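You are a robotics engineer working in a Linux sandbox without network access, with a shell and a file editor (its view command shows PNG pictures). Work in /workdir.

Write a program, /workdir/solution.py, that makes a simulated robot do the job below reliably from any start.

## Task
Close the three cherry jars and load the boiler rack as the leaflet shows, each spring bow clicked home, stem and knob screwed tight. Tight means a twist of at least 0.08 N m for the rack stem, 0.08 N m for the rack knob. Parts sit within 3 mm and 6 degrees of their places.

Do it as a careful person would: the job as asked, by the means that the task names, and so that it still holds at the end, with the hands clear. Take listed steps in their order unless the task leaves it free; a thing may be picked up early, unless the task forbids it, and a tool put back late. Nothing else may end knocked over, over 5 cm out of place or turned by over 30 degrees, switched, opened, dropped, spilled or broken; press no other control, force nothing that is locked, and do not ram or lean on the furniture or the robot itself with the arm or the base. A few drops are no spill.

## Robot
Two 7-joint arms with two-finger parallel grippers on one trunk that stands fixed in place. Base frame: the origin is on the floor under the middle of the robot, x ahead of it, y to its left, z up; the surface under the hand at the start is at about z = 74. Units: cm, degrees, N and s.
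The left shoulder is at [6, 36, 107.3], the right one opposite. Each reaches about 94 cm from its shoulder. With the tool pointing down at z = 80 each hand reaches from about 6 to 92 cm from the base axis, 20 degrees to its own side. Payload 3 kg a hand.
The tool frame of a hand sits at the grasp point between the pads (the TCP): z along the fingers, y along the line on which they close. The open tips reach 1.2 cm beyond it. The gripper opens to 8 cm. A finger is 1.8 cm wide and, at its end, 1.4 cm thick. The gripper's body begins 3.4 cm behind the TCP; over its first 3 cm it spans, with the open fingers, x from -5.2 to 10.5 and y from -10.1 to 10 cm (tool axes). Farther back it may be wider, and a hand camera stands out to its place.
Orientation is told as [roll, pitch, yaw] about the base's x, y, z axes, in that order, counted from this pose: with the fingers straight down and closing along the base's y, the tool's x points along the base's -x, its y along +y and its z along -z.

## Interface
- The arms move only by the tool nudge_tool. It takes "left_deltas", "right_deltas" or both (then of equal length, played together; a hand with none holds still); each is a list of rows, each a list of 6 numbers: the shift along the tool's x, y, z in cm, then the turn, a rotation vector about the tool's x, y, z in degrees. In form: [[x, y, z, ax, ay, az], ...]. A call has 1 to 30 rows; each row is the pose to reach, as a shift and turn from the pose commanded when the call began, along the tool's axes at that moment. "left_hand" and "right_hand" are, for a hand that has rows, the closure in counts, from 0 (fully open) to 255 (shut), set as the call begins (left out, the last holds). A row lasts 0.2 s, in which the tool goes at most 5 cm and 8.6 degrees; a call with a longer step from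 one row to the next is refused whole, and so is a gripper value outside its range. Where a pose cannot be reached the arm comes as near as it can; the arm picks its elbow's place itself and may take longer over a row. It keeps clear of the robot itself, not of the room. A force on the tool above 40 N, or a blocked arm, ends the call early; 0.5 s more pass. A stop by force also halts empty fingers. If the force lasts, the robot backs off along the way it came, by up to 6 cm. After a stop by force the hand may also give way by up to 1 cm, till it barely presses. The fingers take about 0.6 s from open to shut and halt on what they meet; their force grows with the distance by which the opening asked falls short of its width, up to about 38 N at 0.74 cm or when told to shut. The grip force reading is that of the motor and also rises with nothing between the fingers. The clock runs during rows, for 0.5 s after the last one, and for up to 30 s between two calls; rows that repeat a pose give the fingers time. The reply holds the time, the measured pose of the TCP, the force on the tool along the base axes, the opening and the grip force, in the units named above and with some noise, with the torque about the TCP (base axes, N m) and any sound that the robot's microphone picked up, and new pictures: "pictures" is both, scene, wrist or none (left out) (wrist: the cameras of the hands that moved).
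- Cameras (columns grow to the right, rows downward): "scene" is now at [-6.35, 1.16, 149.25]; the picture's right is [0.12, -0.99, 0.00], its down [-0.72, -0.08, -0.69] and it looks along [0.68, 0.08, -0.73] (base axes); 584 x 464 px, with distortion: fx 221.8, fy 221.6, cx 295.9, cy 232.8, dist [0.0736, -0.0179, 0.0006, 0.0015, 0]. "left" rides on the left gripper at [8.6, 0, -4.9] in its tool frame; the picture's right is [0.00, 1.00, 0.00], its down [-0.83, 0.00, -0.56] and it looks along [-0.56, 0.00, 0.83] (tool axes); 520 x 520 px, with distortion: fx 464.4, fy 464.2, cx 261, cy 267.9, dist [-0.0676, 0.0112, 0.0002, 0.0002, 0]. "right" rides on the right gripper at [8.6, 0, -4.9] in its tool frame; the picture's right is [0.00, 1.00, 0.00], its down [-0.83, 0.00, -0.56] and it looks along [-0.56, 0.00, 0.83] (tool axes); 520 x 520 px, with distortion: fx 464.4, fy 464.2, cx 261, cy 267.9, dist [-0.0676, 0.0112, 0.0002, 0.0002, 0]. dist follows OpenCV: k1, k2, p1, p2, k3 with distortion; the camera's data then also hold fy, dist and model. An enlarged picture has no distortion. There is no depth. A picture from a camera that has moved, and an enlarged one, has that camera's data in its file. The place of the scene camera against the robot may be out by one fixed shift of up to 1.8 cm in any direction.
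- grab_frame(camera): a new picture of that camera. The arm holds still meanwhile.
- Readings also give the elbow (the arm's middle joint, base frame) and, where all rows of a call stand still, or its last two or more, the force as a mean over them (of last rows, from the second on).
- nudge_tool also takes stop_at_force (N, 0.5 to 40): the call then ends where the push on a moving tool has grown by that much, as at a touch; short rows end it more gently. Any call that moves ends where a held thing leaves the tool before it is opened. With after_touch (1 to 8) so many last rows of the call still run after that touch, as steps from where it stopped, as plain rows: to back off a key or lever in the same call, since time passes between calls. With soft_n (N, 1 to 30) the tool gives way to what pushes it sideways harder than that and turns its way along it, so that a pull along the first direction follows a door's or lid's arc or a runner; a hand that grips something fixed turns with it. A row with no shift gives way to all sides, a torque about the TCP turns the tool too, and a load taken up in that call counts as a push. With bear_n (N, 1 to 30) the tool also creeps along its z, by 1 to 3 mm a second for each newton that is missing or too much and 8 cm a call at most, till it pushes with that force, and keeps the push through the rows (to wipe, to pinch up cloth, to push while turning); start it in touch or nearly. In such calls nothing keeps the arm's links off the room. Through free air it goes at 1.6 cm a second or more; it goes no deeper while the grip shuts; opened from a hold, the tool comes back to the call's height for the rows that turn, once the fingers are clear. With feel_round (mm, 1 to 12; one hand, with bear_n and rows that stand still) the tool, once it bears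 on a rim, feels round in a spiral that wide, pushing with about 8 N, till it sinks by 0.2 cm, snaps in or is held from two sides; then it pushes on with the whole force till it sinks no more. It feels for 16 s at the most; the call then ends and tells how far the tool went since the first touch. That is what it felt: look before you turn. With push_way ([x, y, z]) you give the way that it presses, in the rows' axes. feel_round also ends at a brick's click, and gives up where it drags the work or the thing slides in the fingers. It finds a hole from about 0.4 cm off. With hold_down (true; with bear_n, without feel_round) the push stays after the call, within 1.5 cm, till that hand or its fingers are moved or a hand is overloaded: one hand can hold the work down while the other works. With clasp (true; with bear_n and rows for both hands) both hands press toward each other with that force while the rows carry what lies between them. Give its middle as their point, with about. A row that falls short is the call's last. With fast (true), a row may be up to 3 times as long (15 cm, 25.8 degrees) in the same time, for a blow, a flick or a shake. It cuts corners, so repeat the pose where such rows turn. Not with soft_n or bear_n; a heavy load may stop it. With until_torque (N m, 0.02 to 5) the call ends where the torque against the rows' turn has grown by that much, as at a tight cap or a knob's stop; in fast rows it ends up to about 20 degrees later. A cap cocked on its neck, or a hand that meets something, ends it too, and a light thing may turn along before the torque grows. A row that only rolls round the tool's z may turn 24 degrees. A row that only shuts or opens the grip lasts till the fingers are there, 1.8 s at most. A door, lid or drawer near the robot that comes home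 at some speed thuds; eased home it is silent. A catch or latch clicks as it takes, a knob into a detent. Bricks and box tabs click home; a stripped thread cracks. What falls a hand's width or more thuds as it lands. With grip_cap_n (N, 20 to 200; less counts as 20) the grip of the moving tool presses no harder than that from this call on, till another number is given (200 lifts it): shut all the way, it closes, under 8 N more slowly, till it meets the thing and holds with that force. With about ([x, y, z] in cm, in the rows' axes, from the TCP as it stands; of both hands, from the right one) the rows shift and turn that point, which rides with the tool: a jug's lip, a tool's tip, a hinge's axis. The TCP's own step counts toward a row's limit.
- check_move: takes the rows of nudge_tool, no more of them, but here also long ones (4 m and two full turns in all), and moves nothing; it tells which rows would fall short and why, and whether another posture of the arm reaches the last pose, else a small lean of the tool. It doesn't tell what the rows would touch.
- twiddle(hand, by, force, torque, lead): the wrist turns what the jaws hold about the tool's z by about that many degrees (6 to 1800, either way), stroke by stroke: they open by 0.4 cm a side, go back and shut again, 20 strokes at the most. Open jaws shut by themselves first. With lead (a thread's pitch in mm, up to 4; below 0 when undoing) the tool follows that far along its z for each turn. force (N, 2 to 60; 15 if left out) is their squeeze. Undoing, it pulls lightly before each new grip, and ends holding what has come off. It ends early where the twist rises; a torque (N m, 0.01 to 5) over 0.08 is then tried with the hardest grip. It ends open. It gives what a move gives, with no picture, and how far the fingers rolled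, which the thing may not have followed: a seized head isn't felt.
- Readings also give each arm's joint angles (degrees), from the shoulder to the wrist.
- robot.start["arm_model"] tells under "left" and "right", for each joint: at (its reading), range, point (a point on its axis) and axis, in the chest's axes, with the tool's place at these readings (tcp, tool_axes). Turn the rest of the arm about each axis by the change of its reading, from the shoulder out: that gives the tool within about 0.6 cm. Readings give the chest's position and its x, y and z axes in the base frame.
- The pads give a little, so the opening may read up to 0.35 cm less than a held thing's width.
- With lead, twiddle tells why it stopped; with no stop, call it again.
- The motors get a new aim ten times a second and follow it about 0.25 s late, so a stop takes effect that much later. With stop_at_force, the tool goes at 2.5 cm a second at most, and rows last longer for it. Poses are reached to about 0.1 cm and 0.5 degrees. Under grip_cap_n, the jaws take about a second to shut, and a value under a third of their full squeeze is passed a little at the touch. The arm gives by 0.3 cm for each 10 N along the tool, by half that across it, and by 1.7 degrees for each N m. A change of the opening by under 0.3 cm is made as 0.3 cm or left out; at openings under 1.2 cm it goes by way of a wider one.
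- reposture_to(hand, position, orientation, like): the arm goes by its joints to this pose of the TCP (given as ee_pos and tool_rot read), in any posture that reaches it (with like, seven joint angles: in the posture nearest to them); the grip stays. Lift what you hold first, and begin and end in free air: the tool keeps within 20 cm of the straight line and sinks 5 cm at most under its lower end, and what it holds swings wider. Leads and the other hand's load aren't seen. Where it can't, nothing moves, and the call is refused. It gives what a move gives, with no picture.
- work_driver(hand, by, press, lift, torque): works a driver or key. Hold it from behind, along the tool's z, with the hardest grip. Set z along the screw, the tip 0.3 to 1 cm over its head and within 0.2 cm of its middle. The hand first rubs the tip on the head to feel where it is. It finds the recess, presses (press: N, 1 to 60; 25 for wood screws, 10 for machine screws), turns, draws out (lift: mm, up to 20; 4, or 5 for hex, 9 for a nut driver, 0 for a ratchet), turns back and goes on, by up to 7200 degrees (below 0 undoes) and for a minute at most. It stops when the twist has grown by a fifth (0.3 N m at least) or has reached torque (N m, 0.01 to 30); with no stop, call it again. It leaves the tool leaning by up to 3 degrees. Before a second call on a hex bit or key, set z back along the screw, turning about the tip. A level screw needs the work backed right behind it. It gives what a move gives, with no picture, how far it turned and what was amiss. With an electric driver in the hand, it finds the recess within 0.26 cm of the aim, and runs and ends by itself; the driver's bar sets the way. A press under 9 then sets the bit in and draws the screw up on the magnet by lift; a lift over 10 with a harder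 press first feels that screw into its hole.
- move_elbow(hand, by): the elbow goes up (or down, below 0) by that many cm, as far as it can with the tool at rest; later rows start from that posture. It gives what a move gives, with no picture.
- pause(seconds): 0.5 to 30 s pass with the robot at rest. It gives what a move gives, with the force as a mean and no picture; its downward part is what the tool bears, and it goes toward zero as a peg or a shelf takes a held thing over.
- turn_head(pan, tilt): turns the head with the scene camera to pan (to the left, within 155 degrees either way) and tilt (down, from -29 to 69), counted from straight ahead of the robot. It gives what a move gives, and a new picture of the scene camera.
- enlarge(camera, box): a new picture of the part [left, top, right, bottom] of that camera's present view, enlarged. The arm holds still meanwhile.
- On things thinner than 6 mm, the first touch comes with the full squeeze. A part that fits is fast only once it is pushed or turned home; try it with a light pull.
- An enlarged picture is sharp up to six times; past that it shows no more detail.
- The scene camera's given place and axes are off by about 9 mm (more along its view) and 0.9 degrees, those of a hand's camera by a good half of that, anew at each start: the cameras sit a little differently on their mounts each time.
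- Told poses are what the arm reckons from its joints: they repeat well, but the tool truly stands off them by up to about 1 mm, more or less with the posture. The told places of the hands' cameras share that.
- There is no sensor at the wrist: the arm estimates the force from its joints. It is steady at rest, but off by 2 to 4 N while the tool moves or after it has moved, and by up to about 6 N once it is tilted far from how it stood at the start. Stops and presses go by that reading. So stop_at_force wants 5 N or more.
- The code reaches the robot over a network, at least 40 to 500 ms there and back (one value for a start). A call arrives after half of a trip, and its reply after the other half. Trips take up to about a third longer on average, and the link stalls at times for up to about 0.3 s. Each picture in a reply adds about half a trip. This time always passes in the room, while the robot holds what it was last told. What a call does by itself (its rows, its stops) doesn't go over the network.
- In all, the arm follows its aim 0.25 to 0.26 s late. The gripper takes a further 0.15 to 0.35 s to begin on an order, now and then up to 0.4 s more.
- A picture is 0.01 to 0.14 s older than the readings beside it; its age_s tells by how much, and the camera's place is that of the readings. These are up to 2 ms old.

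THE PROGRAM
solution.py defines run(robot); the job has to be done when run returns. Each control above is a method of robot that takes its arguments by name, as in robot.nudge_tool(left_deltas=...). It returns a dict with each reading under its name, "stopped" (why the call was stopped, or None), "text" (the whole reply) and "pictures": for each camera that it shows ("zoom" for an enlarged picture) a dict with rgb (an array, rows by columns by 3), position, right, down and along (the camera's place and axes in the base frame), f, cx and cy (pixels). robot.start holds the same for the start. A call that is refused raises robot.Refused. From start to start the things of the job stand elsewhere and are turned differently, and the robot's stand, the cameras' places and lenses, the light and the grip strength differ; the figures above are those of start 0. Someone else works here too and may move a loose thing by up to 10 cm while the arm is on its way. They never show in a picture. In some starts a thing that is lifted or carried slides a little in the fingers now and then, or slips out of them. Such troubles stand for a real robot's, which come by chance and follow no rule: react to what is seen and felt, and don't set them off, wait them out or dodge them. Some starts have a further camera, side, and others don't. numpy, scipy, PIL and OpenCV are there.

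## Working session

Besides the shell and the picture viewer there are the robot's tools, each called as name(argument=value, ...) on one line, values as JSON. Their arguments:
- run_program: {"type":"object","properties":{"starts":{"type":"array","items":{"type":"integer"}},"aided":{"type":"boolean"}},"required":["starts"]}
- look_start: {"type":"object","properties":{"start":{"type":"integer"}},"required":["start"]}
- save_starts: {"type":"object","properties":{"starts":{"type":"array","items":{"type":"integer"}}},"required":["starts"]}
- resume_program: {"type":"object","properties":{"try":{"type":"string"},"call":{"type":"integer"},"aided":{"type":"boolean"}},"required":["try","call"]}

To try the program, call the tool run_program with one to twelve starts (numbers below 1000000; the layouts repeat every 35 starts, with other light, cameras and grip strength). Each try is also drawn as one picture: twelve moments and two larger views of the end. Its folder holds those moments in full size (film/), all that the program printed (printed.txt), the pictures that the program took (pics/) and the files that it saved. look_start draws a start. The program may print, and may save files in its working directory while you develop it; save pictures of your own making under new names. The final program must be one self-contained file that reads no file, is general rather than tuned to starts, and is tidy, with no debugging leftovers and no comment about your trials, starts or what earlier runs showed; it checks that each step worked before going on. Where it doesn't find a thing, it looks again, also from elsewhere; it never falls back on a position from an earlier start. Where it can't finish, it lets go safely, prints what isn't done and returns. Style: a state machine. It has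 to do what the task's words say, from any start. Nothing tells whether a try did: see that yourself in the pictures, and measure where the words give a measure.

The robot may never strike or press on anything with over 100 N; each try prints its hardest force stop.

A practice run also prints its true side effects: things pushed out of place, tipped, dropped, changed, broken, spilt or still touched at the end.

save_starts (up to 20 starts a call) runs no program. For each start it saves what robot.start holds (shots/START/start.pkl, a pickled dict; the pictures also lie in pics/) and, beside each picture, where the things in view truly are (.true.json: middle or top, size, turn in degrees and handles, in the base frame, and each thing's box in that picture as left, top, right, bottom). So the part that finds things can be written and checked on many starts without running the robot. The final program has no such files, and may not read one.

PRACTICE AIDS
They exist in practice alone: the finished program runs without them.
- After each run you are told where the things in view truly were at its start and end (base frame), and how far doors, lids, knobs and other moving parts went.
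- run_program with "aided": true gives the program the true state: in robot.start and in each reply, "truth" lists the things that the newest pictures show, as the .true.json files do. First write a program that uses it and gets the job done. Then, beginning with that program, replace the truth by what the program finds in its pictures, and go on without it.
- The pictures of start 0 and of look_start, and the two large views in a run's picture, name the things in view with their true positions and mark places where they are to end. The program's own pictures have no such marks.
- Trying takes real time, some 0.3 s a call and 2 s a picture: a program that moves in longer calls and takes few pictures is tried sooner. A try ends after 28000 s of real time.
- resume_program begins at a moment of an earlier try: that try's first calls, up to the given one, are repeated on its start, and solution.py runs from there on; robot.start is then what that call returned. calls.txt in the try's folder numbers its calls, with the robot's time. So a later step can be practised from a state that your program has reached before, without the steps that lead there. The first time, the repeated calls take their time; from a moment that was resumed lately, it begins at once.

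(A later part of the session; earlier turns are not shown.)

```bash
cd /workdir; cat dev/src/p5_plan.py
```

```text
# ------------------------------------------------------------------------------------------------
# How each part is held, and where it goes
# ------------------------------------------------------------------------------------------------

class Grip:
    """A family of grasps: tool poses in a part's frame, by spin and by tilt about the jaws' line.

    `at` is the point between the pads (or several), its z toward the hand; the tips go `depth`
    past it. A tilt below 0 leans the hand toward its camera. With `skews` the hand also comes in
    askew (`entries`), and the part turns square to the pads (`poses`) as they close.
    """

    def __init__(self, at, depth, spins, tilts, widths, opening, release, skews=np.eye(4)):
        self.widths, self.opening, self.release = widths, opening, release
        tilts = np.array(tilts, float)
        past = (depth - 0.9 * np.abs(np.sin(np.radians(tilts)))) / np.cos(np.radians(tilts))
        spun = (at.reshape(-1, 1, 4, 4) @ move(az=spins)).reshape(-1, 1, 1, 4, 4)
        skews = skews.reshape(-1, 1, 4, 4)
        self.entries, self.poses = (
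            (spun @ turns @ DOWN @ move(ay=tilts) @ move(z=past - 1.2)).reshape(-1, len(tilts), 4, 4)
            for turns in (skews, np.broadcast_to(np.eye(4), skews.shape)))
        askew = norm(steps_of(inv(self.poses) @ self.entries)[..., 3:], axis=-1)
        self.costs = np.abs(tilts) / 15 + 0.5 * (tilts != 0) + askew / 8


ANY_SPIN = np.arange(0, 360, 15)
ROD_TILTS = [0, -30, 30, -45, 45]  # a rod slips into the pads' groove from lesser tilts
GRIPS = {
    JAR: Grip(move(z=5.7), 1.2, ANY_SPIN, [0, -12, 12, -24, 24], (5.0, 5.9), 7.8, 7.0),
    RING: Grip(move(4.12, 0, 0.12), 0.7, [0, 180], [0, -10, 10, -20, 20], (0.7, 1.3), 3.0, 2.2),
    LID: Grip(move(z=0.7), 0.5, ANY_SPIN, [0, -10, 10, -20, 20], (5.4, 5.9), 7.4, 7.0),
    BOW: Grip(move(z=0.1), 0.9, [90, -90], [0, -8, -16, -24], (6.4, 7.0), 8.0, 7.8),
    STEM: Grip(move(z=11.7), 1.2, ANY_SPIN, ROD_TILTS, (1.2, 1.7), 4.0, 3.0),
    KNOB: Grip(move(z=3.0), 1.2, ANY_SPIN, [0, -15, 15], (3.5, 4.1), 6.0, 5.5),
    THERMOMETER: Grip(move(z=15.0), 1.2, ANY_SPIN, ROD_TILTS, (1.0, 1.6), 4.0, 3.0),
}

def sideways(z, camera):
    """Points on a part's axis to take it by from its y, with the camera toward (1) or from its top."""
    return move(z=z, ax=-90) @ move(az=np.multiply(camera, 90))


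# A ring that lies on something flat is taken with the very tips.
LOW_TAB = Grip(move(4.12, 0, 0.12), 0.3, [0, 180], [0], (0.7, 1.3), 3.0, 2.2)
# A part that lies on its side or upside down is taken so and given to the other hand.
TO_HAND_OVER = {
    JAR: Grip(sideways(2.6, -1), 1.2, [0], [0, -12], (4.8, 5.6), 7.8, 7.0),
    LID: Grip(move(z=0.5, ax=180), 0.5, ANY_SPIN, [0, -10, 10], (5.4, 5.9), 7.4, 7.0),
    BOW: Grip(sideways(-2.2, -1), 0.38, [0], [0, -12], (6.4, 7.0), 8.0, 8.0),
    STEM: Grip(sideways([6, 4, 8, 3], [-1, -1, -1, 1]), 0.6, [0], [0], (1.2, 1.7), 3.6, 3.6),
    KNOB: Grip(np.concatenate([sideways([0.45], -1), move(z=0.5, az=ANY_SPIN) @ move(ax=180)]),
               0.7, [0], [0], (1.7, 2.2), 4.0, 4.0),
    THERMOMETER: Grip(sideways([8, 5.5, 11, 5.5], [-1, -1, -1, 1]), 0.5, [0], [0], (0.9, 1.5), 3.6, 3.6),
}
# Where none of that can be done, a part is first laid down elsewhere: a bow pinched by its
# strip, a ring by its wall.
PINCH = Grip(move([0, 0.85, -0.85, 3.29, -3.29], 0.6, [0, 0.17, 0.17, -1.15, -1.15], ax=-90)
             @ move(az=[0, -22, 22, -87, 87]), 0.7, [0, 180], np.arange(-18, 43, 6), (-1, 0.6),
             1.5, 1.5, skews=move(0, 0, 0, *grid([0, -7, 7], [0], [0, -9, 9]).T))
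WALL = Grip(move(az=np.arange(45, 316, 15)) @ move(2.5, 0, 0.12), 0.35, [90, -90], [0], (0.2, 0.9),
            1.8, 1.8)
TO_LAY_DOWN = {JAR: GRIPS[JAR], RING: WALL, LID: GRIPS[LID], BOW: PINCH, KNOB: GRIPS[KNOB]}

# In the leaflet's order: what each part goes on and where, how far above that place it first
# meets it, the push (N) that puts it home, and the depth that is then left to screw.
Step = namedtuple("Step", "base places entry push thread", defaults=[0])
STEPS = {
    JAR: Step(RACK, COLLARS, 1.6, 8),
    RING: Step(JAR, [move(z=7.4)], 0.8, 0),
    LID: Step(JAR, [move(z=7.65)], 0.6, 7),
    BOW: Step(JAR, [move(z=8.93, az=90)], 3.0, 26),
    STEM: Step(RACK, [move(z=1.8)], 1.4, 6, 0.5),
    KNOB: Step(STEM, [move(z=13)], 1.2, 6, 0.8),
    THERMOMETER: Step(RACK, [SOCKET], 3.5, 7),
}
SET_DOWN = Step(None, [], 0, 6)
DETOUR_COST = 4


class Plan(namedtuple("Plan", "cost part arm grip index seat then", defaults=[None])):
    """An arm takes a part with one grasp of a grip, to a seat or `then` to the other hand."""

    @property
    def grasp(self):
        return self.grip.poses[self.index]

    @property
    def entry(self):
        return self.part.pose @ self.grip.entries[self.index]


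class Seat:
    """A place for a part: on a base, or (with no base) a spare spot on the table."""

    def __init__(self, base, local):
        self.base, self.local = base, local

    @property
    def pose(self):
        return self.base.pose @ self.local if self.base else self.local


def cheapest(plans):
    return min(plans, key=lambda plan: plan.cost)


class Planner:
    def __init__(self, world, arms):
        self.world, self.arms, self.table = world, arms, None
        self.failed = []  # tool poses at which a grasp came to nothing

    def other(self, arm):
        return self.arms[1 - self.arms.index(arm)]

    def open_seats(self, shape):
        step, done = STEPS[shape], [part for part in self.world.all(shape) if part.done]
        seats = [Seat(base, local) for base in self.world.all(step.base) for local in step.places]
        return [seat for seat in seats if all(apart(seat.pose, part.pose) > 2 for part in done)]

    def viewpoint(self, arms, target, distance, tilt=15, roll=None):
        """The arm and the tool pose from which best to look at a point."""
        turns, best = grid(ANY_SPIN, [-20, -10, 0, 15, 30]), (np.inf, None, None)
        for arm in arms:
            tools = move(az=turns[:, 0]) @ DOWN @ move(ay=turns[:, 1])
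            tools = move(*(target - place(tools @ arm.mount, [0, 0, distance])[:, 0]).T) @ tools
            wanted = arm.roll - arm.mid_roll if roll is None else roll
            costs = (np.abs(turns[:, 1] - tilt) / 15 + arm.parked() + arm.strain(tools)
                     + np.abs(arm.posture(tools).roll - wanted) / (150 if roll is None else 25))
            for index in np.argsort(costs):
                if costs[index] >= best[0]:
                    break
                tool = tools[index:index + 1]
                cost = (costs[index] + crowding(self.world.gaps(arm, tool, 8) - 1.5)[0]
                        + 3 * self.world.hidden(target + [[0, 0, 3]], origin(tool @ arm.mount))[0])
                best = min(best, (cost, arm, tool[0]), key=lambda entry: entry[0])
        return best[1:]

    def path(self, arm, goal):
        """The lowest way to a goal that keeps clear of everything."""
        for height in np.append(np.arange(min(arm.aim[2, 3], goal[2, 3]), 112, 3), 112):
            up, across, down = arm.route(goal, height)
            if self.world.gaps(arm, across[::-2], arm.width).min() > 2:
                break
        return np.concatenate([up, across, down])

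    def put_costs(self, arm, part, grip, tools, seat):
        costs = self.world.effort(arm, tools, grip.release, part, seat.pose)
        if seat.base and part.shape in (JAR, STEM, THERMOMETER):
            fine = np.isfinite(costs)
            mouth = place(seat.pose, circles((0.6, STEPS[part.shape].entry + 0.6)))
            costs[fine] += 4 * self.world.hidden(mouth, origin(tools[fine] @ arm.mount), part)
        return costs

    def best_pick(self, arm, part, grip, later=0):
        """The least cost of picking a part, with the later costs of each grasp, and that grasp."""
        tools, costs = (part.pose @ grip.entries).reshape(-1, 4, 4), (grip.costs + later).ravel()
        costs = costs + sum(15 * (norm(tools - tool, axis=(1, 2)) < 0.8) for tool in self.failed)
        least, best = costs + arm.strain(tools), (np.inf, 0)
        for some in np.array_split(least.argsort(), len(tools) // 20 + 1):
            if least[some[0]] < best[0]:
                efforts = self.world.effort(arm, tools[some], grip.opening, part, part.pose)
                best = min(best, *zip(costs[some] + efforts, some))
        return best[0], np.unravel_index(best[1], grip.costs.shape)

    def straight(self, arm, part, seat, grip, put_costs):
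        """The plan that takes a part to a seat in an arm's grip, from the other hand if need be."""
        cost, index = self.best_pick(arm, part, grip, put_costs)
        plan = Plan(cost + 0.7 * arm.parked(), part, arm, grip, index, seat)
        if part.pose[2, 2] > 0.7 or part.shape is RING:
            return plan
        costs, giving = (put_costs + grip.costs)[0], TO_HAND_OVER[part.shape]
        taking = Plan(costs.min(), part, arm, grip, (0, costs.argmin()), seat)
        cost, index = self.best_pick(self.other(arm), part, giving, taking.cost)
        return cheapest([Plan(cost, part, self.other(arm), giving, index, None, taking), plan])

    def direct(self, parts, seats):
        """The best plan for each of some like parts (rows) and each seat (columns)."""
        shape, columns = parts[0].shape, []
        for seat in seats:
            ways = []
            for arm, grip in product(self.arms, [GRIPS[shape], LOW_TAB][:1 + (shape is RING)]):
                costs = self.put_costs(arm, parts[0], grip, seat.pose @ grip.poses, seat)
                # A ring held the other way round is hard to see; other parts can be put at any spin.
                costs = costs + [[0], [3]] if shape is RING else costs.min(0, keepdims=True)
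                ways.append((arm, grip, costs + 5 * (grip is LOW_TAB)))
            columns.append([cheapest(self.straight(arm, part, seat, grip, costs)
                                     for arm, grip, costs in ways) for part in parts])
        return list(zip(*columns))

    def ahead(self):
        """A planner for the table as it will be once the jars stand in the rack."""
        jars = [Thing(JAR, pose, 0.1) for pose in self.world.all(RACK)[0].pose @ COLLARS]
        lids = [Thing(LID, jar.pose @ STEPS[LID].places[0], 0.1) for jar in jars]
        others = [thing for thing in self.world.things if thing.shape not in (JAR, RING, LID)]
        return Planner(World(jars + lids + others), self.arms)

    def spare_poses(self, part, grasp):
        """Poses in which a hand, from above, may rest a part on the roomiest bare places."""
        spots = move(*grid(np.arange(36, 69, 4), np.arange(-44, 45, 4)).T, TABLE_Z)
        bare = colour_match(self.table, {"wood": circles((1, 0), (3, 0), (6, 0))}, spots) > 0.7
        points = np.vstack([thing.points()[:, :2] for thing in self.world.things if thing is not part])
        room = cKDTree(points).query(origin(spots)[:, :2])[0]
        merit, poses = np.minimum(room, 13) - 0.08 * np.abs(spots[:, 1, 3]) - 20 * ~bare, []
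        rest = levelled(part.shape, DOWN @ inv(grasp))
        body = place(rest, part.shape.skin)
        rest = move(*-body.mean(0)[:2], -body[:, 2].min()) @ rest
        for _ in range(4):
            poses += list(spots[merit.argmax()] @ move(az=np.arange(0, 360, 45)) @ rest)
            merit[apart(spots, spots[merit.argmax()]) < 14] -= 10
        return np.array(poses)

    def detour(self, part, seat, later):
        """The plan that lays a part down where it is easier to take, going by the planner `later`."""
        grip, plans = TO_LAY_DOWN[part.shape], []
        spares = self.spare_poses(part, grip.poses[0, 0])
        ghosts = [Thing(part.shape, pose, 0.1) for pose in spares]
        costs = DETOUR_COST + np.array([plan.cost for plan, in later.direct(ghosts, [seat])])
        for arm in self.arms:
            cost, index = self.best_pick(arm, part, grip)
            tools = move(z=0.3) @ spares @ grip.poses[index]
            totals = cost + costs + self.world.effort(arm, tools, grip.release, part, spares[0])
            plans.append(Plan(totals.min(), part, arm, grip, index, Seat(None, spares[totals.argmin()])))
        return cheapest(plans)

    def aside(self, plan):
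        """The plan changed so that its part, which is in hand, goes down on the table."""
        spares = self.spare_poses(plan.part, plan.grasp)
        tools = move(z=0.6) @ spares @ plan.grasp
        costs = self.world.effort(plan.arm, tools, plan.grip.release, plan.part, spares[0])
        return plan._replace(seat=Seat(None, spares[costs.argmin()]), then=None)

    def share_out(self, parts):
        """A plan for each of some like parts, each to a seat of its own."""
        table = self.direct(parts, self.open_seats(parts[0].shape))
        costs = [[min(plan.cost, 1000) for plan in row] for row in table]
        return [table[row][column] for row, column in zip(*linear_sum_assignment(costs))]

    def eased(self, plan, later):
        """The plan, or a detour for its part where that comes cheaper."""
        if plan.cost < 2 * DETOUR_COST or plan.part.shape not in TO_LAY_DOWN:
            return plan
        return cheapest([plan, self.detour(plan.part, (plan.then or plan).seat, later)])

    def plan(self, parts):
        """The next move for some like parts. Bows leave their corners before jars hem them in."""
        if parts[0].shape is JAR and not self.world.missing(BOW):
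            later = self.ahead()
            for plan in later.share_out(self.world.all(BOW)):
                eased = self.eased(plan, later)
                if eased is not plan:
                    return eased
        plans = self.share_out(parts)
        if cheapest(plans).cost > 2 * DETOUR_COST:
            plans = [self.eased(plan, self) for plan in plans]
        return cheapest(plans)

    def best_spin(self, plan):
        """The seat of a held part, spun as far as its symmetry allows to suit the arm."""
        part, seat = plan.part, plan.seat
        if not seat.base:
            return seat
        spins = move(az=np.arange(0, 360, part.shape.period or 7.5))
        costs = self.put_costs(plan.arm, part, plan.grip, seat.pose @ spins @ inv(part.local), seat)
        if np.isinf(costs.min()):
            raise Snag(f"there is no room to put the {part.shape.name} in place")
        return Seat(seat.base, seat.local @ spins[costs.argmin()])

    def meeting(self, plan):
        """The pose in free air at which a part changes hands, and the plan from there on."""
        giver, taking, options = plan.arm, plan.then, []
        hand = np.vstack([HAND.skin, *(place(inv(giver.pose) @ pose, FINGER.skin)
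                                       for _, pose in giver.fingers())])
        places = move(*grid([40, 44, 48, 52], [-6, 0, 6], [97, 102, 107]).T)[:, None]
        for spin in range(len(taking.grip.poses)):
            then = taking._replace(index=(spin, taking.index[1]))
            room = hand_gaps(place(inv(then.grasp) @ plan.grasp, hand), then.grip.opening).min()
            if room > 0.1:
                # Each hand comes from its own side, and as far as may be from above.
                across = giver.side * unit((then.grasp - plan.grasp)[:3, 2])
                level = move(0, 0, 0, *unit(np.cross(across, [0, 1, 0]) + [1e-6, 0, 0])
                             * np.degrees(np.arccos(across[1].clip(-1, 1))))
                poses = (places @ move(ay=ANY_SPIN) @ level).reshape(-1, 4, 4)
                costs = crowding(room) + norm(origin(poses) - [46, 0, 97], axis=1) / 15
                costs += apart(poses, self.world.all(RACK)[0].pose) < 12
                for each in (plan, then):
                    costs += each.arm.strain(poses @ each.grasp) + 4 * (poses @ each.grasp)[:, 2, 2]
                options += [(costs[index], poses[index], then) for index in costs.argsort()[:36]]
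        options = [(cost + sum(crowding(self.world.gaps(each.arm, (pose @ each.grasp)[None], 8))[0]
                               for each in (plan, then)), pose, then)
                   for cost, pose, then in sorted(options, key=lambda option: option[0])[:60]]
        if not options or np.isinf(min(option[0] for option in options)):
            raise Snag(f"the hands can't meet to pass the {plan.part.shape.name}")
        return min(options, key=lambda option: option[0])[1:]
```

```bash
cd /workdir; head -c 29000 dev/src/p6_job.py
```

```text
# ------------------------------------------------------------------------------------------------
# The job
# ------------------------------------------------------------------------------------------------

WORK_AREA = np.array([(24, -65), (112, 72)])
# The last joint's roll, the distance and the tilt of the views that calibrate a hand's camera.
CALIBRATION_VIEWS = ((-120, 28, 15), (-70, 17, 0), (-25, 26, 30), (25, 17, -10), (70, 27, 0),
                     (120, 18, 15))
THREAD_PITCH, TIGHT = 1.25, 0.12  # mm and N m
MOST_SETBACKS, MOST_PLANS = 7, 14  # between one part in its place and the next


class Job:
    """The state machine. Each state is a method that returns the next one."""

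    def __init__(self, robot):
        self.robot = robot
        self.arms = [Arm(robot, name) for name in ("left", "right")]
        self.world = World()
        self.planner = Planner(self.world, self.arms)
        self.uncalibrated, self.reviewed = list(self.arms), []
        self.plan = self.last_seen = None
        self.setbacks = self.plans = 0

    def run(self):
        state = self.survey
        while state:
            try:
                state = state()
            except (Snag, self.robot.Refused) as snag:
                print(f"{state.__name__}: {snag}")
                self.setbacks += 1
                state = (self.recover if self.setbacks <= MOST_SETBACKS else
                         self.let_go if self.setbacks <= MOST_SETBACKS + 2 else None)
        self.report()

    # Helpers

    @property
    def rack(self):
        return self.world.all(RACK)[0]

    def travel(self, arm, goal, alone=True):
        if alone:
            self.park(self.planner.other(arm))
        if norm(steps_of(inv(arm.aim) @ goal) * [1, 1, 0.2, 0.3, 0.3, 0.3]) < 2:
            arm.slide(goal)
        else:
            arm.raise_elbow()
            arm.follow(self.planner.path(arm, goal))

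    def park(self, arm):
        if not arm.parked():
            self.travel(arm, arm.park, alone=False)
            if np.abs(arm.joints - PARK_JOINTS)[:5].max() > 60:
                arm.unwind()

    def look_at(self, target, distance, arms=None, **wishes):
        """A hand's view of a point, or None if no hand can get one."""
        arm, tool = self.planner.viewpoint(arms or self.arms, target, distance, **wishes)
        if arm is None:
            return None
        self.travel(arm, tool)
        if arm.width < 7.5:
            arm.grip(8)
        return arm.look()

    def look_from_head(self):
        """The whole table from the head's camera, joined from six enlargements."""
        whole = self.robot.grab_frame(camera="scene")["pictures"]["scene"]
        lens, tiles = View.of(whole), []
        for xs, zs in (((22, 66), (0, 10)), ((62, 118), (0, 18))):
            for ys in ((-68, -20), (-22, 26), (24, 72)):
                pixels = lens.project(grid(xs, ys, TABLE_Z + np.array(zs))).clip(0, lens.size)
                box = np.hstack([pixels.min(0), pixels.max(0)]).astype(int).tolist()
                tiles.append(View.of(self.robot.enlarge(camera="scene", box=box)["pictures"]["zoom"]))
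        return View.from_above(tiles, WORK_AREA[0] - [4, 10], WORK_AREA[1] + [38, 13])

    def lose(self, thing):
        self.last_seen = thing.middle()
        self.world.things.remove(thing)
        self.setbacks += 1
        return self.search if self.setbacks <= MOST_SETBACKS else self.let_go

    def lacking(self):
        return [shape for shape in (LEAFLET, RACK, *STEPS) if self.world.missing(shape)]

    def holds(self, plan):
        return plan.grip.widths[0] < plan.arm.width < plan.grip.widths[1]

    def step(self):
        return STEPS[self.plan.part.shape] if self.plan.seat.base else SET_DOWN

    # States: finding things

    def survey(self):
        for arm in self.arms:
            if not arm.parked():
                arm.follow(np.concatenate(arm.route(arm.park, 110)))
        self.planner.table = self.look_from_head()
        self.world.discover(self.planner.table, *WORK_AREA, doubt=5)
        return self.search if self.world.missing(RACK) else self.anchor

    def anchor(self):
        """Take the head camera's offset out of the survey, by a first close look at the rack."""
        surveyed = self.rack.pose
        view = self.look_at(self.rack.middle(), 42)
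        if not view or not self.world.measure(view, self.rack, [6.5, 6.5, 1.5, 0, 0, 8]):
            return self.lose(self.rack)
        shift = move(*origin(self.rack.pose - surveyed)[:2])
        self.planner.table.camera = shift @ self.planner.table.camera
        self.rack.pose = shift @ surveyed
        for thing in self.world.things:
            thing.pose, thing.doubt = thing.pose if thing is self.rack else shift @ thing.pose, 2.5
        return self.choose

    def search(self):
        """Look over the table with the hands' cameras until nothing is missing."""
        spots = grid([40, 62, 84], [-42, -14, 14, 42], [TABLE_Z + 2])
        nearby = self.world.all(STAND if self.lacking() == [BOW] else HOLDER)
        likely = [self.last_seen] if self.last_seen is not None else [each.middle() for each in nearby]
        spots = np.vstack([[*point[:2], TABLE_Z + 2] for point in likely] + [spots])
        spots, self.last_seen = spots[np.argsort(norm(spots - spots[0], axis=1))], None
        for tilt, roll in ((30, None), (0, -90), (0, 90)):
            for spot in spots:
                view = self.look_at(spot, 38, tilt=tilt, roll=roll)
                if view:
                    self.world.discover(view, spot[:2] - 22, spot[:2] + 22, doubt=1.5)
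                if not self.lacking():
                    return self.choose
        return self.let_go

    def calibrate(self):
        """Find how a hand's camera sits on its mount, from views all round the rack."""
        arm, views, poses = self.uncalibrated[0], [], []
        for roll, distance, tilt in CALIBRATION_VIEWS:
            view = self.look_at(self.rack.middle(), distance, [arm], tilt=tilt, roll=roll * arm.side)
            if view:
                found = fit(view, RACK, self.rack.pose, [2, 2, 2, 2, 2, 4], self.world.screens(self.rack))
                if found.support < SOUGHT[RACK].support:
                    return self.lose(self.rack)
                views.append(view)
                poses.append(found.pose)
        if len(views) < 4:
            raise Snag(f"the {arm.name} hand can't get round the rack")
        error, pose, misfit = camera_error(views, poses)
        if misfit > 0.12:
            self.rack.pose = move(*origin(poses[-1])[:2], TABLE_Z, az=heading(poses[-1]))
            raise Snag("the views of the rack disagree")
        arm.camera_error, self.rack.pose, self.rack.doubt = arm.camera_error @ error, pose, 0.1
        self.uncalibrated.remove(arm)
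        return self.choose

    def doubtful(self):
        return [thing for thing in self.world.things
                if thing.doubt > 0.2 and thing not in self.reviewed]

    def review(self):
        """Take a close look at a thing that was only seen from afar, and at its neighbours."""
        thing = min(self.doubtful(), key=lambda thing: thing.middle()[1])
        self.reviewed.append(thing)
        target = np.append(thing.middle()[:2], min(thing.middle()[2], TABLE_Z + 6))
        view = self.look_at(target, 32 + thing.shape.radius / 2)
        if view:
            self.world.refresh(view)
        if thing.doubt > 0.2 and thing.shape in STEPS:
            return self.lose(thing)
        return self.choose

    def choose(self):
        """Decide what comes next."""
        if self.lacking():
            return self.search
        if self.uncalibrated:
            return self.calibrate
        if self.doubtful():
            return self.review
        for shape in STEPS:
            parts = [part for part in self.world.all(shape) if not part.done]
            if parts:
                astray = [part for part in parts if part.carrier]
                self.plan, self.plans = self.planner.plan(astray or parts), self.plans + 1
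                if np.isinf(self.plan.cost):
                    print(f"No hand can get a {shape.name} to its place.")
                    break
                return self.locate if self.plans <= MOST_PLANS else self.let_go
        return self.let_go

    # States: one part

    def locate(self):
        """Come down over the part, for as long as each look finds it where the last one did."""
        arm, part = self.plan.arm, self.plan.part
        sway = 8 if part.shape in (STEM, THERMOMETER) else 0
        low = part.points()[:, 2].max() + 2.5 - self.plan.entry[2, 3]
        for rise in (low + 5, low, low, low):
            before = part.pose
            self.travel(arm, move(z=rise) @ self.plan.entry)
            view = arm.look()
            if (self.world.share(view, part) > 0.25
                    and not self.world.measure(view, part, [1, 1, 0.1, sway, sway, 8])):
                arm.slide(move(z=5) @ arm.aim)
                return self.lose(part)
            if apart(before, part.pose) > 0.8:
                return self.choose
            if rise == low and apart(before, part.pose) < 0.15:
                return self.grasp
        raise Snag(f"the {part.shape.name} doesn't keep still")

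    def close_on(self, plan, way):
        """Go to the grasp from back along `way`, and take the part."""
        arm, goal = plan.arm, plan.entry
        if abs(arm.width - plan.grip.opening) > 0.15:
            arm.grip(plan.grip.opening)
        arm.slide(move(*way * dot(origin(arm.aim - goal), way)) @ goal)
        arm.slide(goal, pace=0.5, stop_at_force=8)
        if norm(origin(arm.pose - goal)) > 0.35:
            raise Snag(f"the fingers met something on the way to the {plan.part.shape.name}")
        arm.grip(0)
        if not self.holds(plan):
            arm.grip(plan.grip.opening)
            raise Snag(f"the fingers didn't get the {plan.part.shape.name}")
        plan.part.carrier, plan.part.local = arm, inv(plan.grasp)

    def grasp(self):
        self.close_on(self.plan, UP)
        self.plan.arm.slide(move(z=5) @ self.plan.arm.aim, pace=1)
        return self.hand_over if self.plan.then else self.carry

    def hand_over(self):
        giver, bow, taking = self.plan.arm, self.plan.part, self.plan.then
        self.travel(giver, self.planner.meeting(self.plan) @ self.plan.grasp)
        taking.arm.grip(taking.grip.opening)
        self.travel(taking.arm, taking.entry @ move(z=-16), alone=False)
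        for back in (9, 4):
            taking.arm.slide(taking.entry @ move(z=-back))
            if not self.holds(self.plan):
                raise Snag("the bow slipped out")
            view = taking.arm.look()
            view.screens += giver.fingers()
            if not self.world.measure(view, bow, [0.8, 0.4, 0.8, 3, 12, 3], giver.pose):
                raise Snag("the bow isn't where the other hand should hold it")
        self.close_on(taking, -taking.entry[:3, 2])
        self.plan = taking
        giver.grip(8)
        giver.slide(giver.aim @ move(z=-10))
        return self.carry

    def carry(self):
        """Bring the part over its seat, and line the two up by sight."""
        self.plan = self.plan._replace(seat=self.planner.best_spin(self.plan))
        arm, part, seat = self.plan.arm, self.plan.part, self.plan.seat
        low = self.step().entry + 0.8
        high = max(low + 3, TABLE_Z + 13 - seat.pose[2, 3] if part.shape is STEM else 0)
        self.travel(arm, move(z=high) @ seat.pose @ inv(part.local))
        for _ in range(4):
            if not self.line_up(arm.look()):
                arm.grip(self.plan.grip.opening)
                return self.lose(part)
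            settled = apart(part.pose, seat.pose) < 0.15 and (part.pose - seat.pose)[2, 3] < low + 1
            self.bring(part.pose[2, 3] - seat.pose[2, 3])
            if settled:
                break
            self.bring(low, pace=0.5, stop_at_force=8)
        return self.insert

    def line_up(self, view):
        """Measure both the part in the fingers and what it goes on. False if it isn't there."""
        arm, part, base = self.plan.arm, self.plan.part, self.plan.seat.base
        if not self.holds(self.plan):
            return False
        if sight(view, part.shape, part.pose).share > 0.15:
            spans = [0.8, 0.2, 0.5, 8, 12, 8] if self.plan.grip is PINCH else [0.5, 0.1, 0.5, 1.5, 6, 1.5]
            if not any(self.world.measure(view, part, np.multiply(spans, scale), arm.pose)
                       for scale in (1, 3)):
                if self.plan.grip is PINCH:
                    return False
                raise Snag(f"the {part.shape.name} isn't seen in the fingers")
        if base and self.world.share(view, self.rack) > 0.06:
            if not self.world.measure(view, self.rack, [0.6, 0.6, 0, 0, 0, 2]):
                raise Snag("the rack isn't where it was")
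        if base not in (None, self.rack) and self.world.share(view, base) > 0.25:
            self.world.measure(view, base, [0.2, 0.2, 0, 0, 0, 0])
        return True

    def bring(self, rise, **options):
        """Move the held part to so far above its seat."""
        arm, part = self.plan.arm, self.plan.part
        return arm.slide(move(z=rise) @ self.plan.seat.pose @ inv(part.local), **options)

    def insert(self):
        arm, part, seat, step = self.plan.arm, self.plan.part, self.plan.seat, self.step()
        for _ in range(2):
            depth = 0.2 + 0.03 * step.push if step.push else -0.03
            self.bring(-depth, pace=0.25, stop_at_force=max(step.push, 6))
            if part.shape is BOW and seat.base:
                home = "snap" in arm.reply.get("heard", "")
            else:
                home = (part.pose - seat.pose)[2, 3] < step.thread + 0.28
            if home:
                return self.release
        raise Snag(f"the {part.shape.name} didn't go home")

    def release(self):
        arm, part, seat = self.plan.arm, self.plan.part, self.plan.seat
        part.attach(seat.base)
        if self.step().thread and lean(arm.pose) < 2 and apart(arm.pose, part.pose) < 0.2:
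            return self.tighten
        arm.grip(self.plan.grip.release)
        arm.slide(move(z=part.points()[:, 2].max() + 2.5 - arm.aim[2, 3]) @ arm.aim, pace=1)
        return self.regrip if self.step().thread else self.check

    def regrip(self):
        """Take a part that sits on its thread straight from above."""
        arm, part, grip = self.plan.arm, self.plan.part, self.plan.grip
        part.pose = move(z=(part.pose - self.plan.seat.pose)[2, 3]) @ self.plan.seat.pose
        tools = part.pose @ grip.poses[:, 0]
        costs = self.world.effort(arm, tools, grip.opening, part, part.pose)
        costs += np.abs(arm.posture(tools).roll - arm.roll + arm.mid_roll) / 150
        self.plan = self.plan._replace(index=(costs.argmin(), 0))
        self.travel(arm, move(z=6) @ tools[costs.argmin()])
        self.close_on(self.plan, UP)
        part.attach(self.plan.seat.base)
        return self.tighten

    def tighten(self):
        arm, part = self.plan.arm, self.plan.part
        tight = any("torque" in arm.twiddle(by=720, lead=THREAD_PITCH, torque=TIGHT) for _ in range(6))
        arm.grip(self.plan.grip.opening)
        part.pose = self.plan.seat.pose
        arm.slide(move(z=5) @ arm.aim, pace=1)
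        if not tight:
            raise Snag(f"the {part.shape.name} doesn't get tight")
        return self.check

    def check(self):
        """Look whether the part sits in its place."""
        arm, part, seat = self.plan.arm, self.plan.part, self.plan.seat
        arm.slide(move(z=4) @ arm.aim)
        view = arm.look()
        part.pose = seat.pose
        if not seat.base:
            part.doubt = 0.1
            return self.choose if self.world.measure(view, part, [1, 1, 0, 0, 0, 20]) else self.lose(part)
        self.world.measure(view, self.rack, [0.4, 0.4, 0, 0, 0, 2])
        if not self.world.measure(view, part, [0.5, 0.5, 0.5, 5, 5, 8]):
            return self.lose(part)
        off = steps_of(inv(seat.pose) @ part.pose)
        if norm(off[:3]) > 0.28 or norm(off[3:]) > 5:
            raise Snag(f"the {part.shape.name} doesn't sit right")
        level = next(local for local in STEPS[part.shape].places if apart(local, seat.local) < 1)
        part.local = level @ move(*(inv(level) @ part.local)[:2, 3])
        part.done, self.setbacks, self.plans = True, 0, 0
        return self.choose

    # States: when something goes wrong, and at the end

    def recover(self):
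        """Draw back, then go on with the part in hand, or start on a part afresh."""
        plan = self.plan
        for arm in self.arms:
            if not arm.parked() and not self.world.held_by(arm):
                arm.grip(min(arm.width + 2, 8) if arm.width > 0.5 else 3)
                arm.slide(arm.aim @ move(z=-7) if lean(arm.aim) > 35 else arm.lifted(7), pace=1)
        if not plan or plan.part.carrier is not plan.arm or plan.part not in self.world.things:
            return self.choose
        plan.arm.slide(plan.arm.lifted(5), pace=1)
        if not self.holds(plan):
            return self.lose(plan.part)
        return self.hand_over if plan.then else self.carry

    def let_go(self):
        """Put down what is in hand, and take both hands clear."""
        for arm in self.arms:
            self.park(arm)
        return None

    def report(self):
        left = [(shape, SOUGHT[shape].count - sum(part.done for part in self.world.all(shape)))
                for shape in STEPS]
        undone = ", ".join(f"{count} x {shape.name}" for shape, count in left if count)
        print(f"Not in place: {undone}." if undone else "The jars are closed and the rack is loaded.")


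def run(robot):
    Job(robot).run()
```

```bash
cd /workdir; cat dev/src/p3_arms.py dev/src/p4_world.py
```

```text
# ------------------------------------------------------------------------------------------------
# Arms
# ------------------------------------------------------------------------------------------------

FLANGE, WRIST_OFFSET, UPPER_ARM, FOREARM, FOREARM_KINK = 21.07, 8.8, 32.7, 39.3, 12.1
NEAREST, FARTHEST = 26.0, 71.3  # from the shoulder to the wrist
ROLL_SPAN = 152.0               # of the last joint, either way from its middle
PARK_JOINTS = [-30, -27, -24, 133, -11, 73, 10]
Posture = namedtuple("Posture", "span roll bend wrist forearm elbow")


class Arm:
    """One arm: where it is, what it can reach, and its moves."""

    def __init__(self, robot, name):
        self.robot, self.name = robot, name
        self.side = 1 if name == "left" else -1
        model = robot.start["arm_model"][name]
        self.shoulder = np.add(robot.start["chest position"], model["point"][0])
        self.mid_roll = self.side * np.mean(model["range"][6])
        self.park = move(*self.shoulder) @ move(az=58 * self.side) @ move(42, 0, 7) @ DOWN
        self.read(robot.start)
        self.aim = self.pose
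        picture = robot.start["pictures"][name]
        self.mount = inv(self.pose) @ camera_pose(picture)
        self.frame = [0, 0, *picture["rgb"].shape[1::-1]]
        self.camera_error = np.eye(4)

    def read(self, reply):
        self.reply = reply
        self.pose = move(*reply[self.name + "_ee_pos"])
        turn = Rotation.from_euler("xyz", reply[self.name + "_tool_rot"], degrees=True)
        self.pose[:3, :3] = turn.as_matrix() @ DOWN[:3, :3]
        self.width = reply[self.name + "_width"]
        self.joints = np.array(reply[self.name + "_joint angles"])
        self.roll = self.side * self.joints[6]

    def look(self):
        picture = self.robot.enlarge(camera=self.name, box=self.frame)["pictures"]["zoom"]
        self.pose = camera_pose(picture) @ inv(self.mount)
        view = View.of(picture, self.camera_error)
        view.screens = self.fingers()
        return view

    def fingers(self):
        return [(FINGER, self.pose @ move(az=turn) @ move(y=self.width / 2)) for turn in (0, 180)]

    def parked(self):
        return norm(origin(self.pose - self.park)) < 3

    # What the arm can reach

    def posture(self, tools):
        """The arm's posture, elbow up, at these tool poses."""
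        along = tools[..., :3, 2]
        flange = origin(tools) - FLANGE * along
        reach = flange - self.shoulder
        depth = dot(reach, along)
        span = np.hypot(depth, norm(reach - depth[..., None] * along, axis=-1) - WRIST_OFFSET)
        cosine = (FOREARM ** 2 + span ** 2 - UPPER_ARM ** 2) / (2 * FOREARM * span)
        dip, forearm = np.arccos(np.clip(cosine, -1, 1))[..., None], reach
        for _ in range(4):
            outward = unit(forearm - dot(forearm, along)[..., None] * along)
            wrist = flange - WRIST_OFFSET * outward
            line = unit(wrist - self.shoulder)
            from_elbow, forearm = (np.cos(angle) * line - np.sin(angle) * unit(UP - line[..., 2:] * line)
                                   for angle in (dip, dip + np.radians(FOREARM_KINK)))
        roll = np.degrees(np.arctan2(-dot(outward, tools[..., :3, 1]),
                                     -dot(outward, tools[..., :3, 0])))
        bend = np.degrees(np.arccos(dot(forearm, along)))
        return Posture(span, wrap(roll - self.mid_roll), bend, wrist, forearm,
                       wrist - FOREARM * from_elbow)

    def strain(self, tools):
        """How near the arm is to a limit at these poses: 0 is at ease, inf is out of reach."""
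        posture = self.posture(tools)
        slack = np.stack([(FARTHEST - posture.span) / 3, (posture.span - NEAREST) / 6,
                          (ROLL_SPAN - np.abs(posture.roll)) / 20, (posture.bend - 20) / 18,
                          (norm(posture.wrist - self.shoulder * [1, -1, 1], axis=-1) - 30) / 6])
        costs = (np.clip(1 - slack, 0, 1) ** 2).sum(0) + (posture.span - 50).clip(0) / 40
        return np.where(slack.min(0) < 0, np.inf, costs)

    # Paths

    def polar(self, tool, roll):
        """A pose as radius, bearing and height about the shoulder, lean (2) and twist."""
        x, y, z = origin(tool) - self.shoulder
        bearing = np.degrees(np.arctan2(y, x))
        local = move(az=-bearing) @ tool
        swing = unit(np.cross(-UP, local[:3, 2])) * np.degrees(np.arccos(-local[2, 2].clip(-1, 1)))
        twist = heading(move(0, 0, 0, *-swing) @ local @ DOWN)
        return np.array([np.hypot(x, y), bearing, z, *swing[:2], roll + wrap(twist - roll)])

    def from_polar(self, values):
        radius, bearing, z, lean_x, lean_y, twist = values.T
        return (move(*self.shoulder, az=bearing) @ move(radius, 0, z, lean_x, lean_y)
                @ move(az=twist) @ DOWN)

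    def route(self, goal, height):
        """Three runs of poses: up to a height, round the shoulder, and down to the goal."""
        first = self.polar(self.aim, self.roll)
        last = self.polar(goal, self.mid_roll + self.posture(goal).roll)
        corners = np.array([first, first, last, last])
        corners[1:3, 2] = np.maximum(corners[1:3, 2], height - self.shoulder[2])
        counts = norm(np.diff(corners, axis=0) * [1, 1.2, 1, .5, .5, .5], axis=1).astype(int) + 1
        values = np.vstack([np.linspace(a, b, count + 1)[1:]
                            for a, b, count in zip(corners, corners[1:], counts)])
        for _ in range(3):
            span = self.posture(self.from_polar(values[:-1])).span
            values[:-1, 0] -= span - np.clip(span, NEAREST - 1, FARTHEST + 0.2)
        return np.split(self.from_polar(values), np.cumsum(counts)[:2])

    def lifted(self, rise):
        """The pose that much higher up, or as far up as the arm reaches."""
        poses = move(z=np.linspace(0, min(rise, max(self.park[2, 3] - self.aim[2, 3], 0)), 8)) @ self.aim
        return poses[np.argmax(np.append(self.posture(poses[1:]).span, np.inf) > FARTHEST)]

    def line(self, goal):
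        """Poses along the straight line to the goal."""
        whole = steps_of(inv(self.aim) @ goal)
        count = int(norm(whole * [5, 5, 5, 1, 1, 1])) + 1
        return self.aim @ motion(np.linspace(0, 1, count + 1)[1:, None] * whole)

    # Moves

    def send(self, poses, **options):
        """One call through these poses. Returns whether it ended at a touch that was asked for."""
        rows = steps_of(inv(self.aim) @ poses).tolist()
        self.read(self.robot.nudge_tool(**{self.name + "_deltas": rows}, **options))
        stopped = self.reply["stopped"] or ""
        short = any("out of reach" in key for key in self.reply)
        if stopped or short or "bear_n" in options:
            self.aim = self.pose
        else:
            # Rows count from the commanded pose, which the readings give only roughly.
            slack = np.repeat([0.08, 0.3], 3)
            off = 0.7 * steps_of(inv(self.pose) @ poses[-1])
            self.aim = self.pose @ motion(off.clip(-slack, slack))
        if short:
            raise Snag(f"the {self.name} arm fell short")
        if stopped and "as was asked" not in stopped:
            raise Snag(stopped)
        return bool(stopped)

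    def follow(self, path, pace=4.3, **options):
        """Go along a path at up to `pace` cm a row, starting and ending gently."""
        steps = steps_of(inv(np.concatenate([[self.aim], path[:-1]])) @ path)
        costs = np.maximum(norm(steps[:, :3], axis=1) / pace, norm(steps[:, 3:], axis=1) / 6.8)
        total, picks, spent = costs.sum(), [], 0.0
        for index, (done, cost) in enumerate(zip(np.cumsum(costs), costs)):
            allowed = min(1.0, 0.45 + 0.5 * min(done, total - done))
            if spent and spent + cost > allowed:
                picks.append(index - 1)
                spent = 0.0
            spent += cost
        rows = path[picks + [-1, -1]]
        while len(rows):
            turned = norm(steps_of(inv(self.aim) @ rows[:30])[:, 3:], axis=1)
            count = int(np.argmax(np.append(turned, np.inf) > 110))
            if self.send(rows[:count], **options):
                return True
            rows = rows[count:]
        return False

    def slide(self, goal, **options):
        return self.follow(self.line(goal), **options)

    def grip(self, opening):
        """Set the jaws, and return the opening that they came to."""
        counts = int(np.clip(round(255 * (1 - opening / 8)), 0, 255))
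        self.send(np.array([self.aim] * 3), **{self.name + "_hand": counts})
        return self.width

    def raise_elbow(self):
        """Bring the arm back to the posture that `posture` reckons with."""
        sag = self.posture(self.pose).elbow[2] - self.reply[self.name + "_elbow"][2]
        if sag > 3:
            self.read(self.robot.move_elbow(hand=self.name, by=float(sag)))
            self.aim = self.pose

    def unwind(self):
        """Go to the parking place by the joints, from high up, which undoes a twisted posture."""
        turn = Rotation.from_matrix((self.park @ DOWN)[:3, :3]).as_euler("xyz", degrees=True)
        self.read(self.robot.reposture_to(hand=self.name, position=origin(self.park).tolist(),
                                          orientation=turn.tolist(), like=PARK_JOINTS))
        self.aim = self.pose

    def twiddle(self, **options):
        self.read(self.robot.twiddle(hand=self.name, **options))
        self.aim = self.pose
        return self.reply["stopped"] or ""


# ------------------------------------------------------------------------------------------------
# What stands where, and the room that it leaves for the hands
# ------------------------------------------------------------------------------------------------

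Sought = namedtuple("Sought", "count support colour rests")
ON_TABLE = move(z=TABLE_Z)
# What to look for and in which order, how clear a find has to be, and how each thing rests.
SOUGHT = {
    LEAFLET: Sought(1, 0.33, 0.5, [ON_TABLE]),
    BOWL: Sought(1, 0.36, 0.5, [ON_TABLE]),
    RACK: Sought(1, 0.42, 0.7, [ON_TABLE]),
    THERMOMETER: Sought(1, 0.45, 0.15, [ON_TABLE @ PEGS[1]]),
    KNOB: Sought(1, 0.62, 0.4, [ON_TABLE @ PEGS[1]]),
    HOLDER: Sought(1, 0.3, 0, []),
    STEM: Sought(1, 0.35, 0, []),
    JAR: Sought(3, 0.42, 0.2, [ON_TABLE]),
    RING: Sought(3, 0.5, 0.55, [ON_TABLE @ RING_STANDS[1]]),
    TRAY: Sought(1, 0.3, 0, []),
    LID: Sought(3, 0.5, 0.45, [ON_TABLE @ LID_STANDS[1]]),
    STAND: Sought(1, 0.45, 0.45, [ON_TABLE]),
    BOW: Sought(3, 0.48, 0.3, [ON_TABLE @ move(z=0.6, ax=90)]),
}
NEAR = [0.15, 0.15, 0.1, 1.5, 1.5, 1.5]


class Thing:
    """A shape at a pose that is known to within `doubt`; it moves along with its carrier."""

    def __init__(self, shape, pose, doubt):
        self.shape, self.doubt, self.done = shape, doubt, False
        self.carrier, self.local = None, pose

    @property
    def pose(self):
        return self.carrier.pose @ self.local if self.carrier else self.local

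    @pose.setter
    def pose(self, pose):
        self.local = inv(self.carrier.pose) @ pose if self.carrier else pose

    def attach(self, carrier):
        pose, self.carrier = self.pose, carrier
        self.pose = pose

    def middle(self):
        return place(self.pose, (self.shape.low + self.shape.high) / 2)[0]

    def points(self):
        return place(self.pose, self.shape.skin)


def box_gaps(points, low, high):
    """How far points lie outside a box; below 0 inside it."""
    beyond = np.maximum(low - points, points - high)
    return norm(beyond.clip(0), axis=-1) + np.minimum(beyond.max(-1), 0)


def hand_gaps(points, opening):
    """How far points, in the tool's frame, lie outside the hand and its wrist."""
    mirrored = np.column_stack([points[:, 0], np.abs(points[:, 1]), points[:, 2]])
    boxes = [box_gaps(mirrored, *box) for box in (*FINGER_BOXES + [0, opening / 2, 0], *HAND_BOXES)]
    wrist = np.hypot((norm(points[:, :2], axis=1) - WRIST_RADIUS).clip(0),
                     (points[:, 2] - WRIST_START).clip(0))
    return np.min([*boxes, wrist], axis=0)


def crowding(gaps):
    """The cost of coming this close to something. The hand is rounder than its boxes."""
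    costs = (1.2 / np.maximum(gaps, 0.15) - 0.48).clip(0) + 40 * (0.15 - gaps).clip(0)
    return np.where(gaps < -0.5, np.inf, costs)


class World:
    def __init__(self, things=()):
        self.things = list(things)

    def all(self, shape):
        return [thing for thing in self.things if thing.shape is shape]

    def missing(self, shape):
        return SOUGHT[shape].count - len(self.all(shape))

    def screens(self, behind=None):
        return [(thing.shape, thing.pose) for thing in self.things if thing is not behind]

    def held_by(self, arm):
        return next((thing for thing in self.things if thing.carrier is arm), None)

    # Finding things

    def hints(self, shape):
        """Where a shape may be, going by the things that belong with it."""
        loose = {kind: [thing.pose for thing in self.all(kind) if not thing.carrier]
                 for kind in SOUGHT}
        if shape is HOLDER:
            ways = [(knob, origin(other - knob)) for knob in loose[KNOB]
                    for other in loose[THERMOMETER] if apart(knob, other) < 9]
            return [move(*origin(knob), az=np.degrees(np.arctan2(way[1], way[0]))) @ inv(PEGS[1])
                    for knob, way in ways]
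        if shape is TRAY and len(loose[RING]) == 3:
            return [min(loose[RING], key=lambda ring: apart(ring, np.mean(loose[RING], axis=0)))
                    @ inv(RING_STANDS[1])]
        fixture, places = {STEM: (HOLDER, PEGS[:1]), KNOB: (HOLDER, PEGS[1:2]),
                           THERMOMETER: (HOLDER, PEGS[2:]), RING: (TRAY, RING_STANDS),
                           LID: (TRAY, LID_STANDS), BOW: (STAND, SADDLES)}.get(shape, (RACK, []))
        return [pose @ local for pose in loose[fixture] for local in places]

    def overlaps(self, shape, pose):
        """Whether a shape would take up the room of a thing that is known already."""
        others = [thing.points() for thing in self.things if thing.shape not in (TRAY, HOLDER)]
        if not others or shape in (TRAY, HOLDER):
            return False
        gaps = cKDTree(np.vstack(others)).query(place(pose, shape.skin), distance_upper_bound=1)[0]
        return np.mean(gaps < 0.6) > 0.2

    def discover(self, view, low, high, doubt):
        """Add the missing things that a view shows between two corners."""
        for shape, sought in SOUGHT.items():
            if not self.missing(shape):
                continue
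            fits = [fit(view, shape, hint, [2, 2, 0, 0, 0, 12], self.screens())
                    for hint in self.hints(shape)]
            if shape is BOW:  # its colours are those of a bow on the bare table
                fits = [found._replace(colour=1) for found in fits]
            for rest in sought.rests:
                fits += find(view, shape, rest, low, high, self.screens(), self.missing(shape) + 3)
            for found in sorted(fits, key=lambda found: -found.support * found.colour ** 0.5):
                if (self.missing(shape) and found.support > sought.support and found.share > 0.4
                        and found.colour >= sought.colour and not self.overlaps(shape, found.pose)):
                    self.things.append(Thing(shape, found.pose, doubt))

    def share(self, view, thing):
        """How much of a thing a view should show."""
        return sight(view, thing.shape, thing.pose, self.screens(thing)).share

    def measure(self, view, thing, spans, pivot=None):
        """Move a thing to where a view shows it, and say whether it does.

        A thing that is known well stays about where it is, unless it clearly fits better elsewhere.
        """
        screens = self.screens(thing)
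        found = fit(view, thing.shape, thing.pose, spans, screens, pivot)
        if thing.doubt < 0.2:
            near = fit(view, thing.shape, thing.pose, np.minimum(spans, NEAR), screens, pivot)
            found = near if near.support > 0.85 * found.support else found
        if found.support < 0.75 * SOUGHT[thing.shape].support or found.share < 0.05:
            return False
        thing.pose = found.pose
        return True

    def refresh(self, view):
        """Measure the things in doubt that are well in view."""
        for thing in self.things:
            share = 0.25 if thing.shape is LEAFLET else 0.6
            if (thing.doubt > 0.2 and sight(view, thing.shape, thing.pose).share > share
                    and self.share(view, thing) > 0.2
                    and self.measure(view, thing, [thing.doubt + 1] * 2 + [0, 0, 0, 10])):
                thing.doubt = 0.1

    # Keeping clear of them

    def gaps(self, arm, tools, opening, part=None, at=None):
        """How near the arm comes to anything at each tool pose.

        The hand works on `part`, at the pose `at`; what lies right below that is not in the way.
        """
        others = [thing for thing in self.things if thing is not part and thing.carrier is not arm]
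        points = np.vstack([thing.points() for thing in others] + [[0, 0, -99]])
        doubts = np.hstack([np.full(len(thing.shape.skin), thing.doubt) for thing in others] + [0])
        if part and at[2, 3] > TABLE_Z + 1 and lean(at) < 8:
            beside = norm(points[:, :2] - origin(at)[:2], axis=1) > min(part.shape.radius, 2.9) + 0.15
            beside |= points[:, 2] > place(at, part.shape.skin)[:, 2].max()
            points, doubts = points[beside], doubts[beside]
        load = None if part else self.held_by(arm)
        corners = np.vstack([grid(*box.T) for box in HAND_BOXES])
        tips = grid([-0.9, 0.9], [-opening / 2 - 1.4, opening / 2 + 1.4], [1.2])
        posture, gaps = arm.posture(tools), []
        for tool, wrist, forearm in zip(tools, posture.wrist, posture.forearm):
            body, tip = (place(tool, each)[:, 2].min() for each in (corners, tips))
            floor = min(body, tip, *(place(tool @ load.local, load.shape.hull)[:, 2] if load else ()))
            near = (points[:, 2] + doubts > floor - 3) & (norm(points - origin(tool), axis=1) < 40)
            local = place(inv(tool), points[near])
            each = [hand_gaps(local, opening)]
            each += [norm(points[near] - wrist + back * forearm, axis=1) - 8 for back in (0, 12)]
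            if load:
                each.append(box_gaps(place(inv(load.local), local), load.shape.low, load.shape.high))
            gaps.append(min((np.min(each, axis=0) - doubts[near]).min(initial=9), body - TABLE_Z,
                            9 if tip > TABLE_Z - 0.3 else -1))
        return np.array(gaps)

    def effort(self, arm, tools, opening, part=None, at=None):
        """The cost of holding the tool at each pose: inf where it is out of reach or of room."""
        flat = tools.reshape(-1, 4, 4)
        costs = np.maximum(arm.strain(flat), arm.strain(move(z=5) @ flat))
        costs[flat[:, 2, 2] > -0.4] = np.inf
        fine = np.isfinite(costs)
        costs[fine] += crowding(self.gaps(arm, flat[fine], opening, part, at))
        return costs.reshape(tools.shape[:-2])

    def hidden(self, points, eyes, behind=None):
        """The share of the points that is hidden from each eye."""
        starts, ends = np.tile(points, (len(eyes), 1)), np.repeat(eyes, len(points), axis=0)
        hidden = np.zeros(len(starts), bool)
        for shape, pose in self.screens(behind):
            hidden |= shape.hides(place(inv(pose), starts), place(inv(pose), ends))
        return hidden.reshape(-1, len(points)).mean(1)
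```

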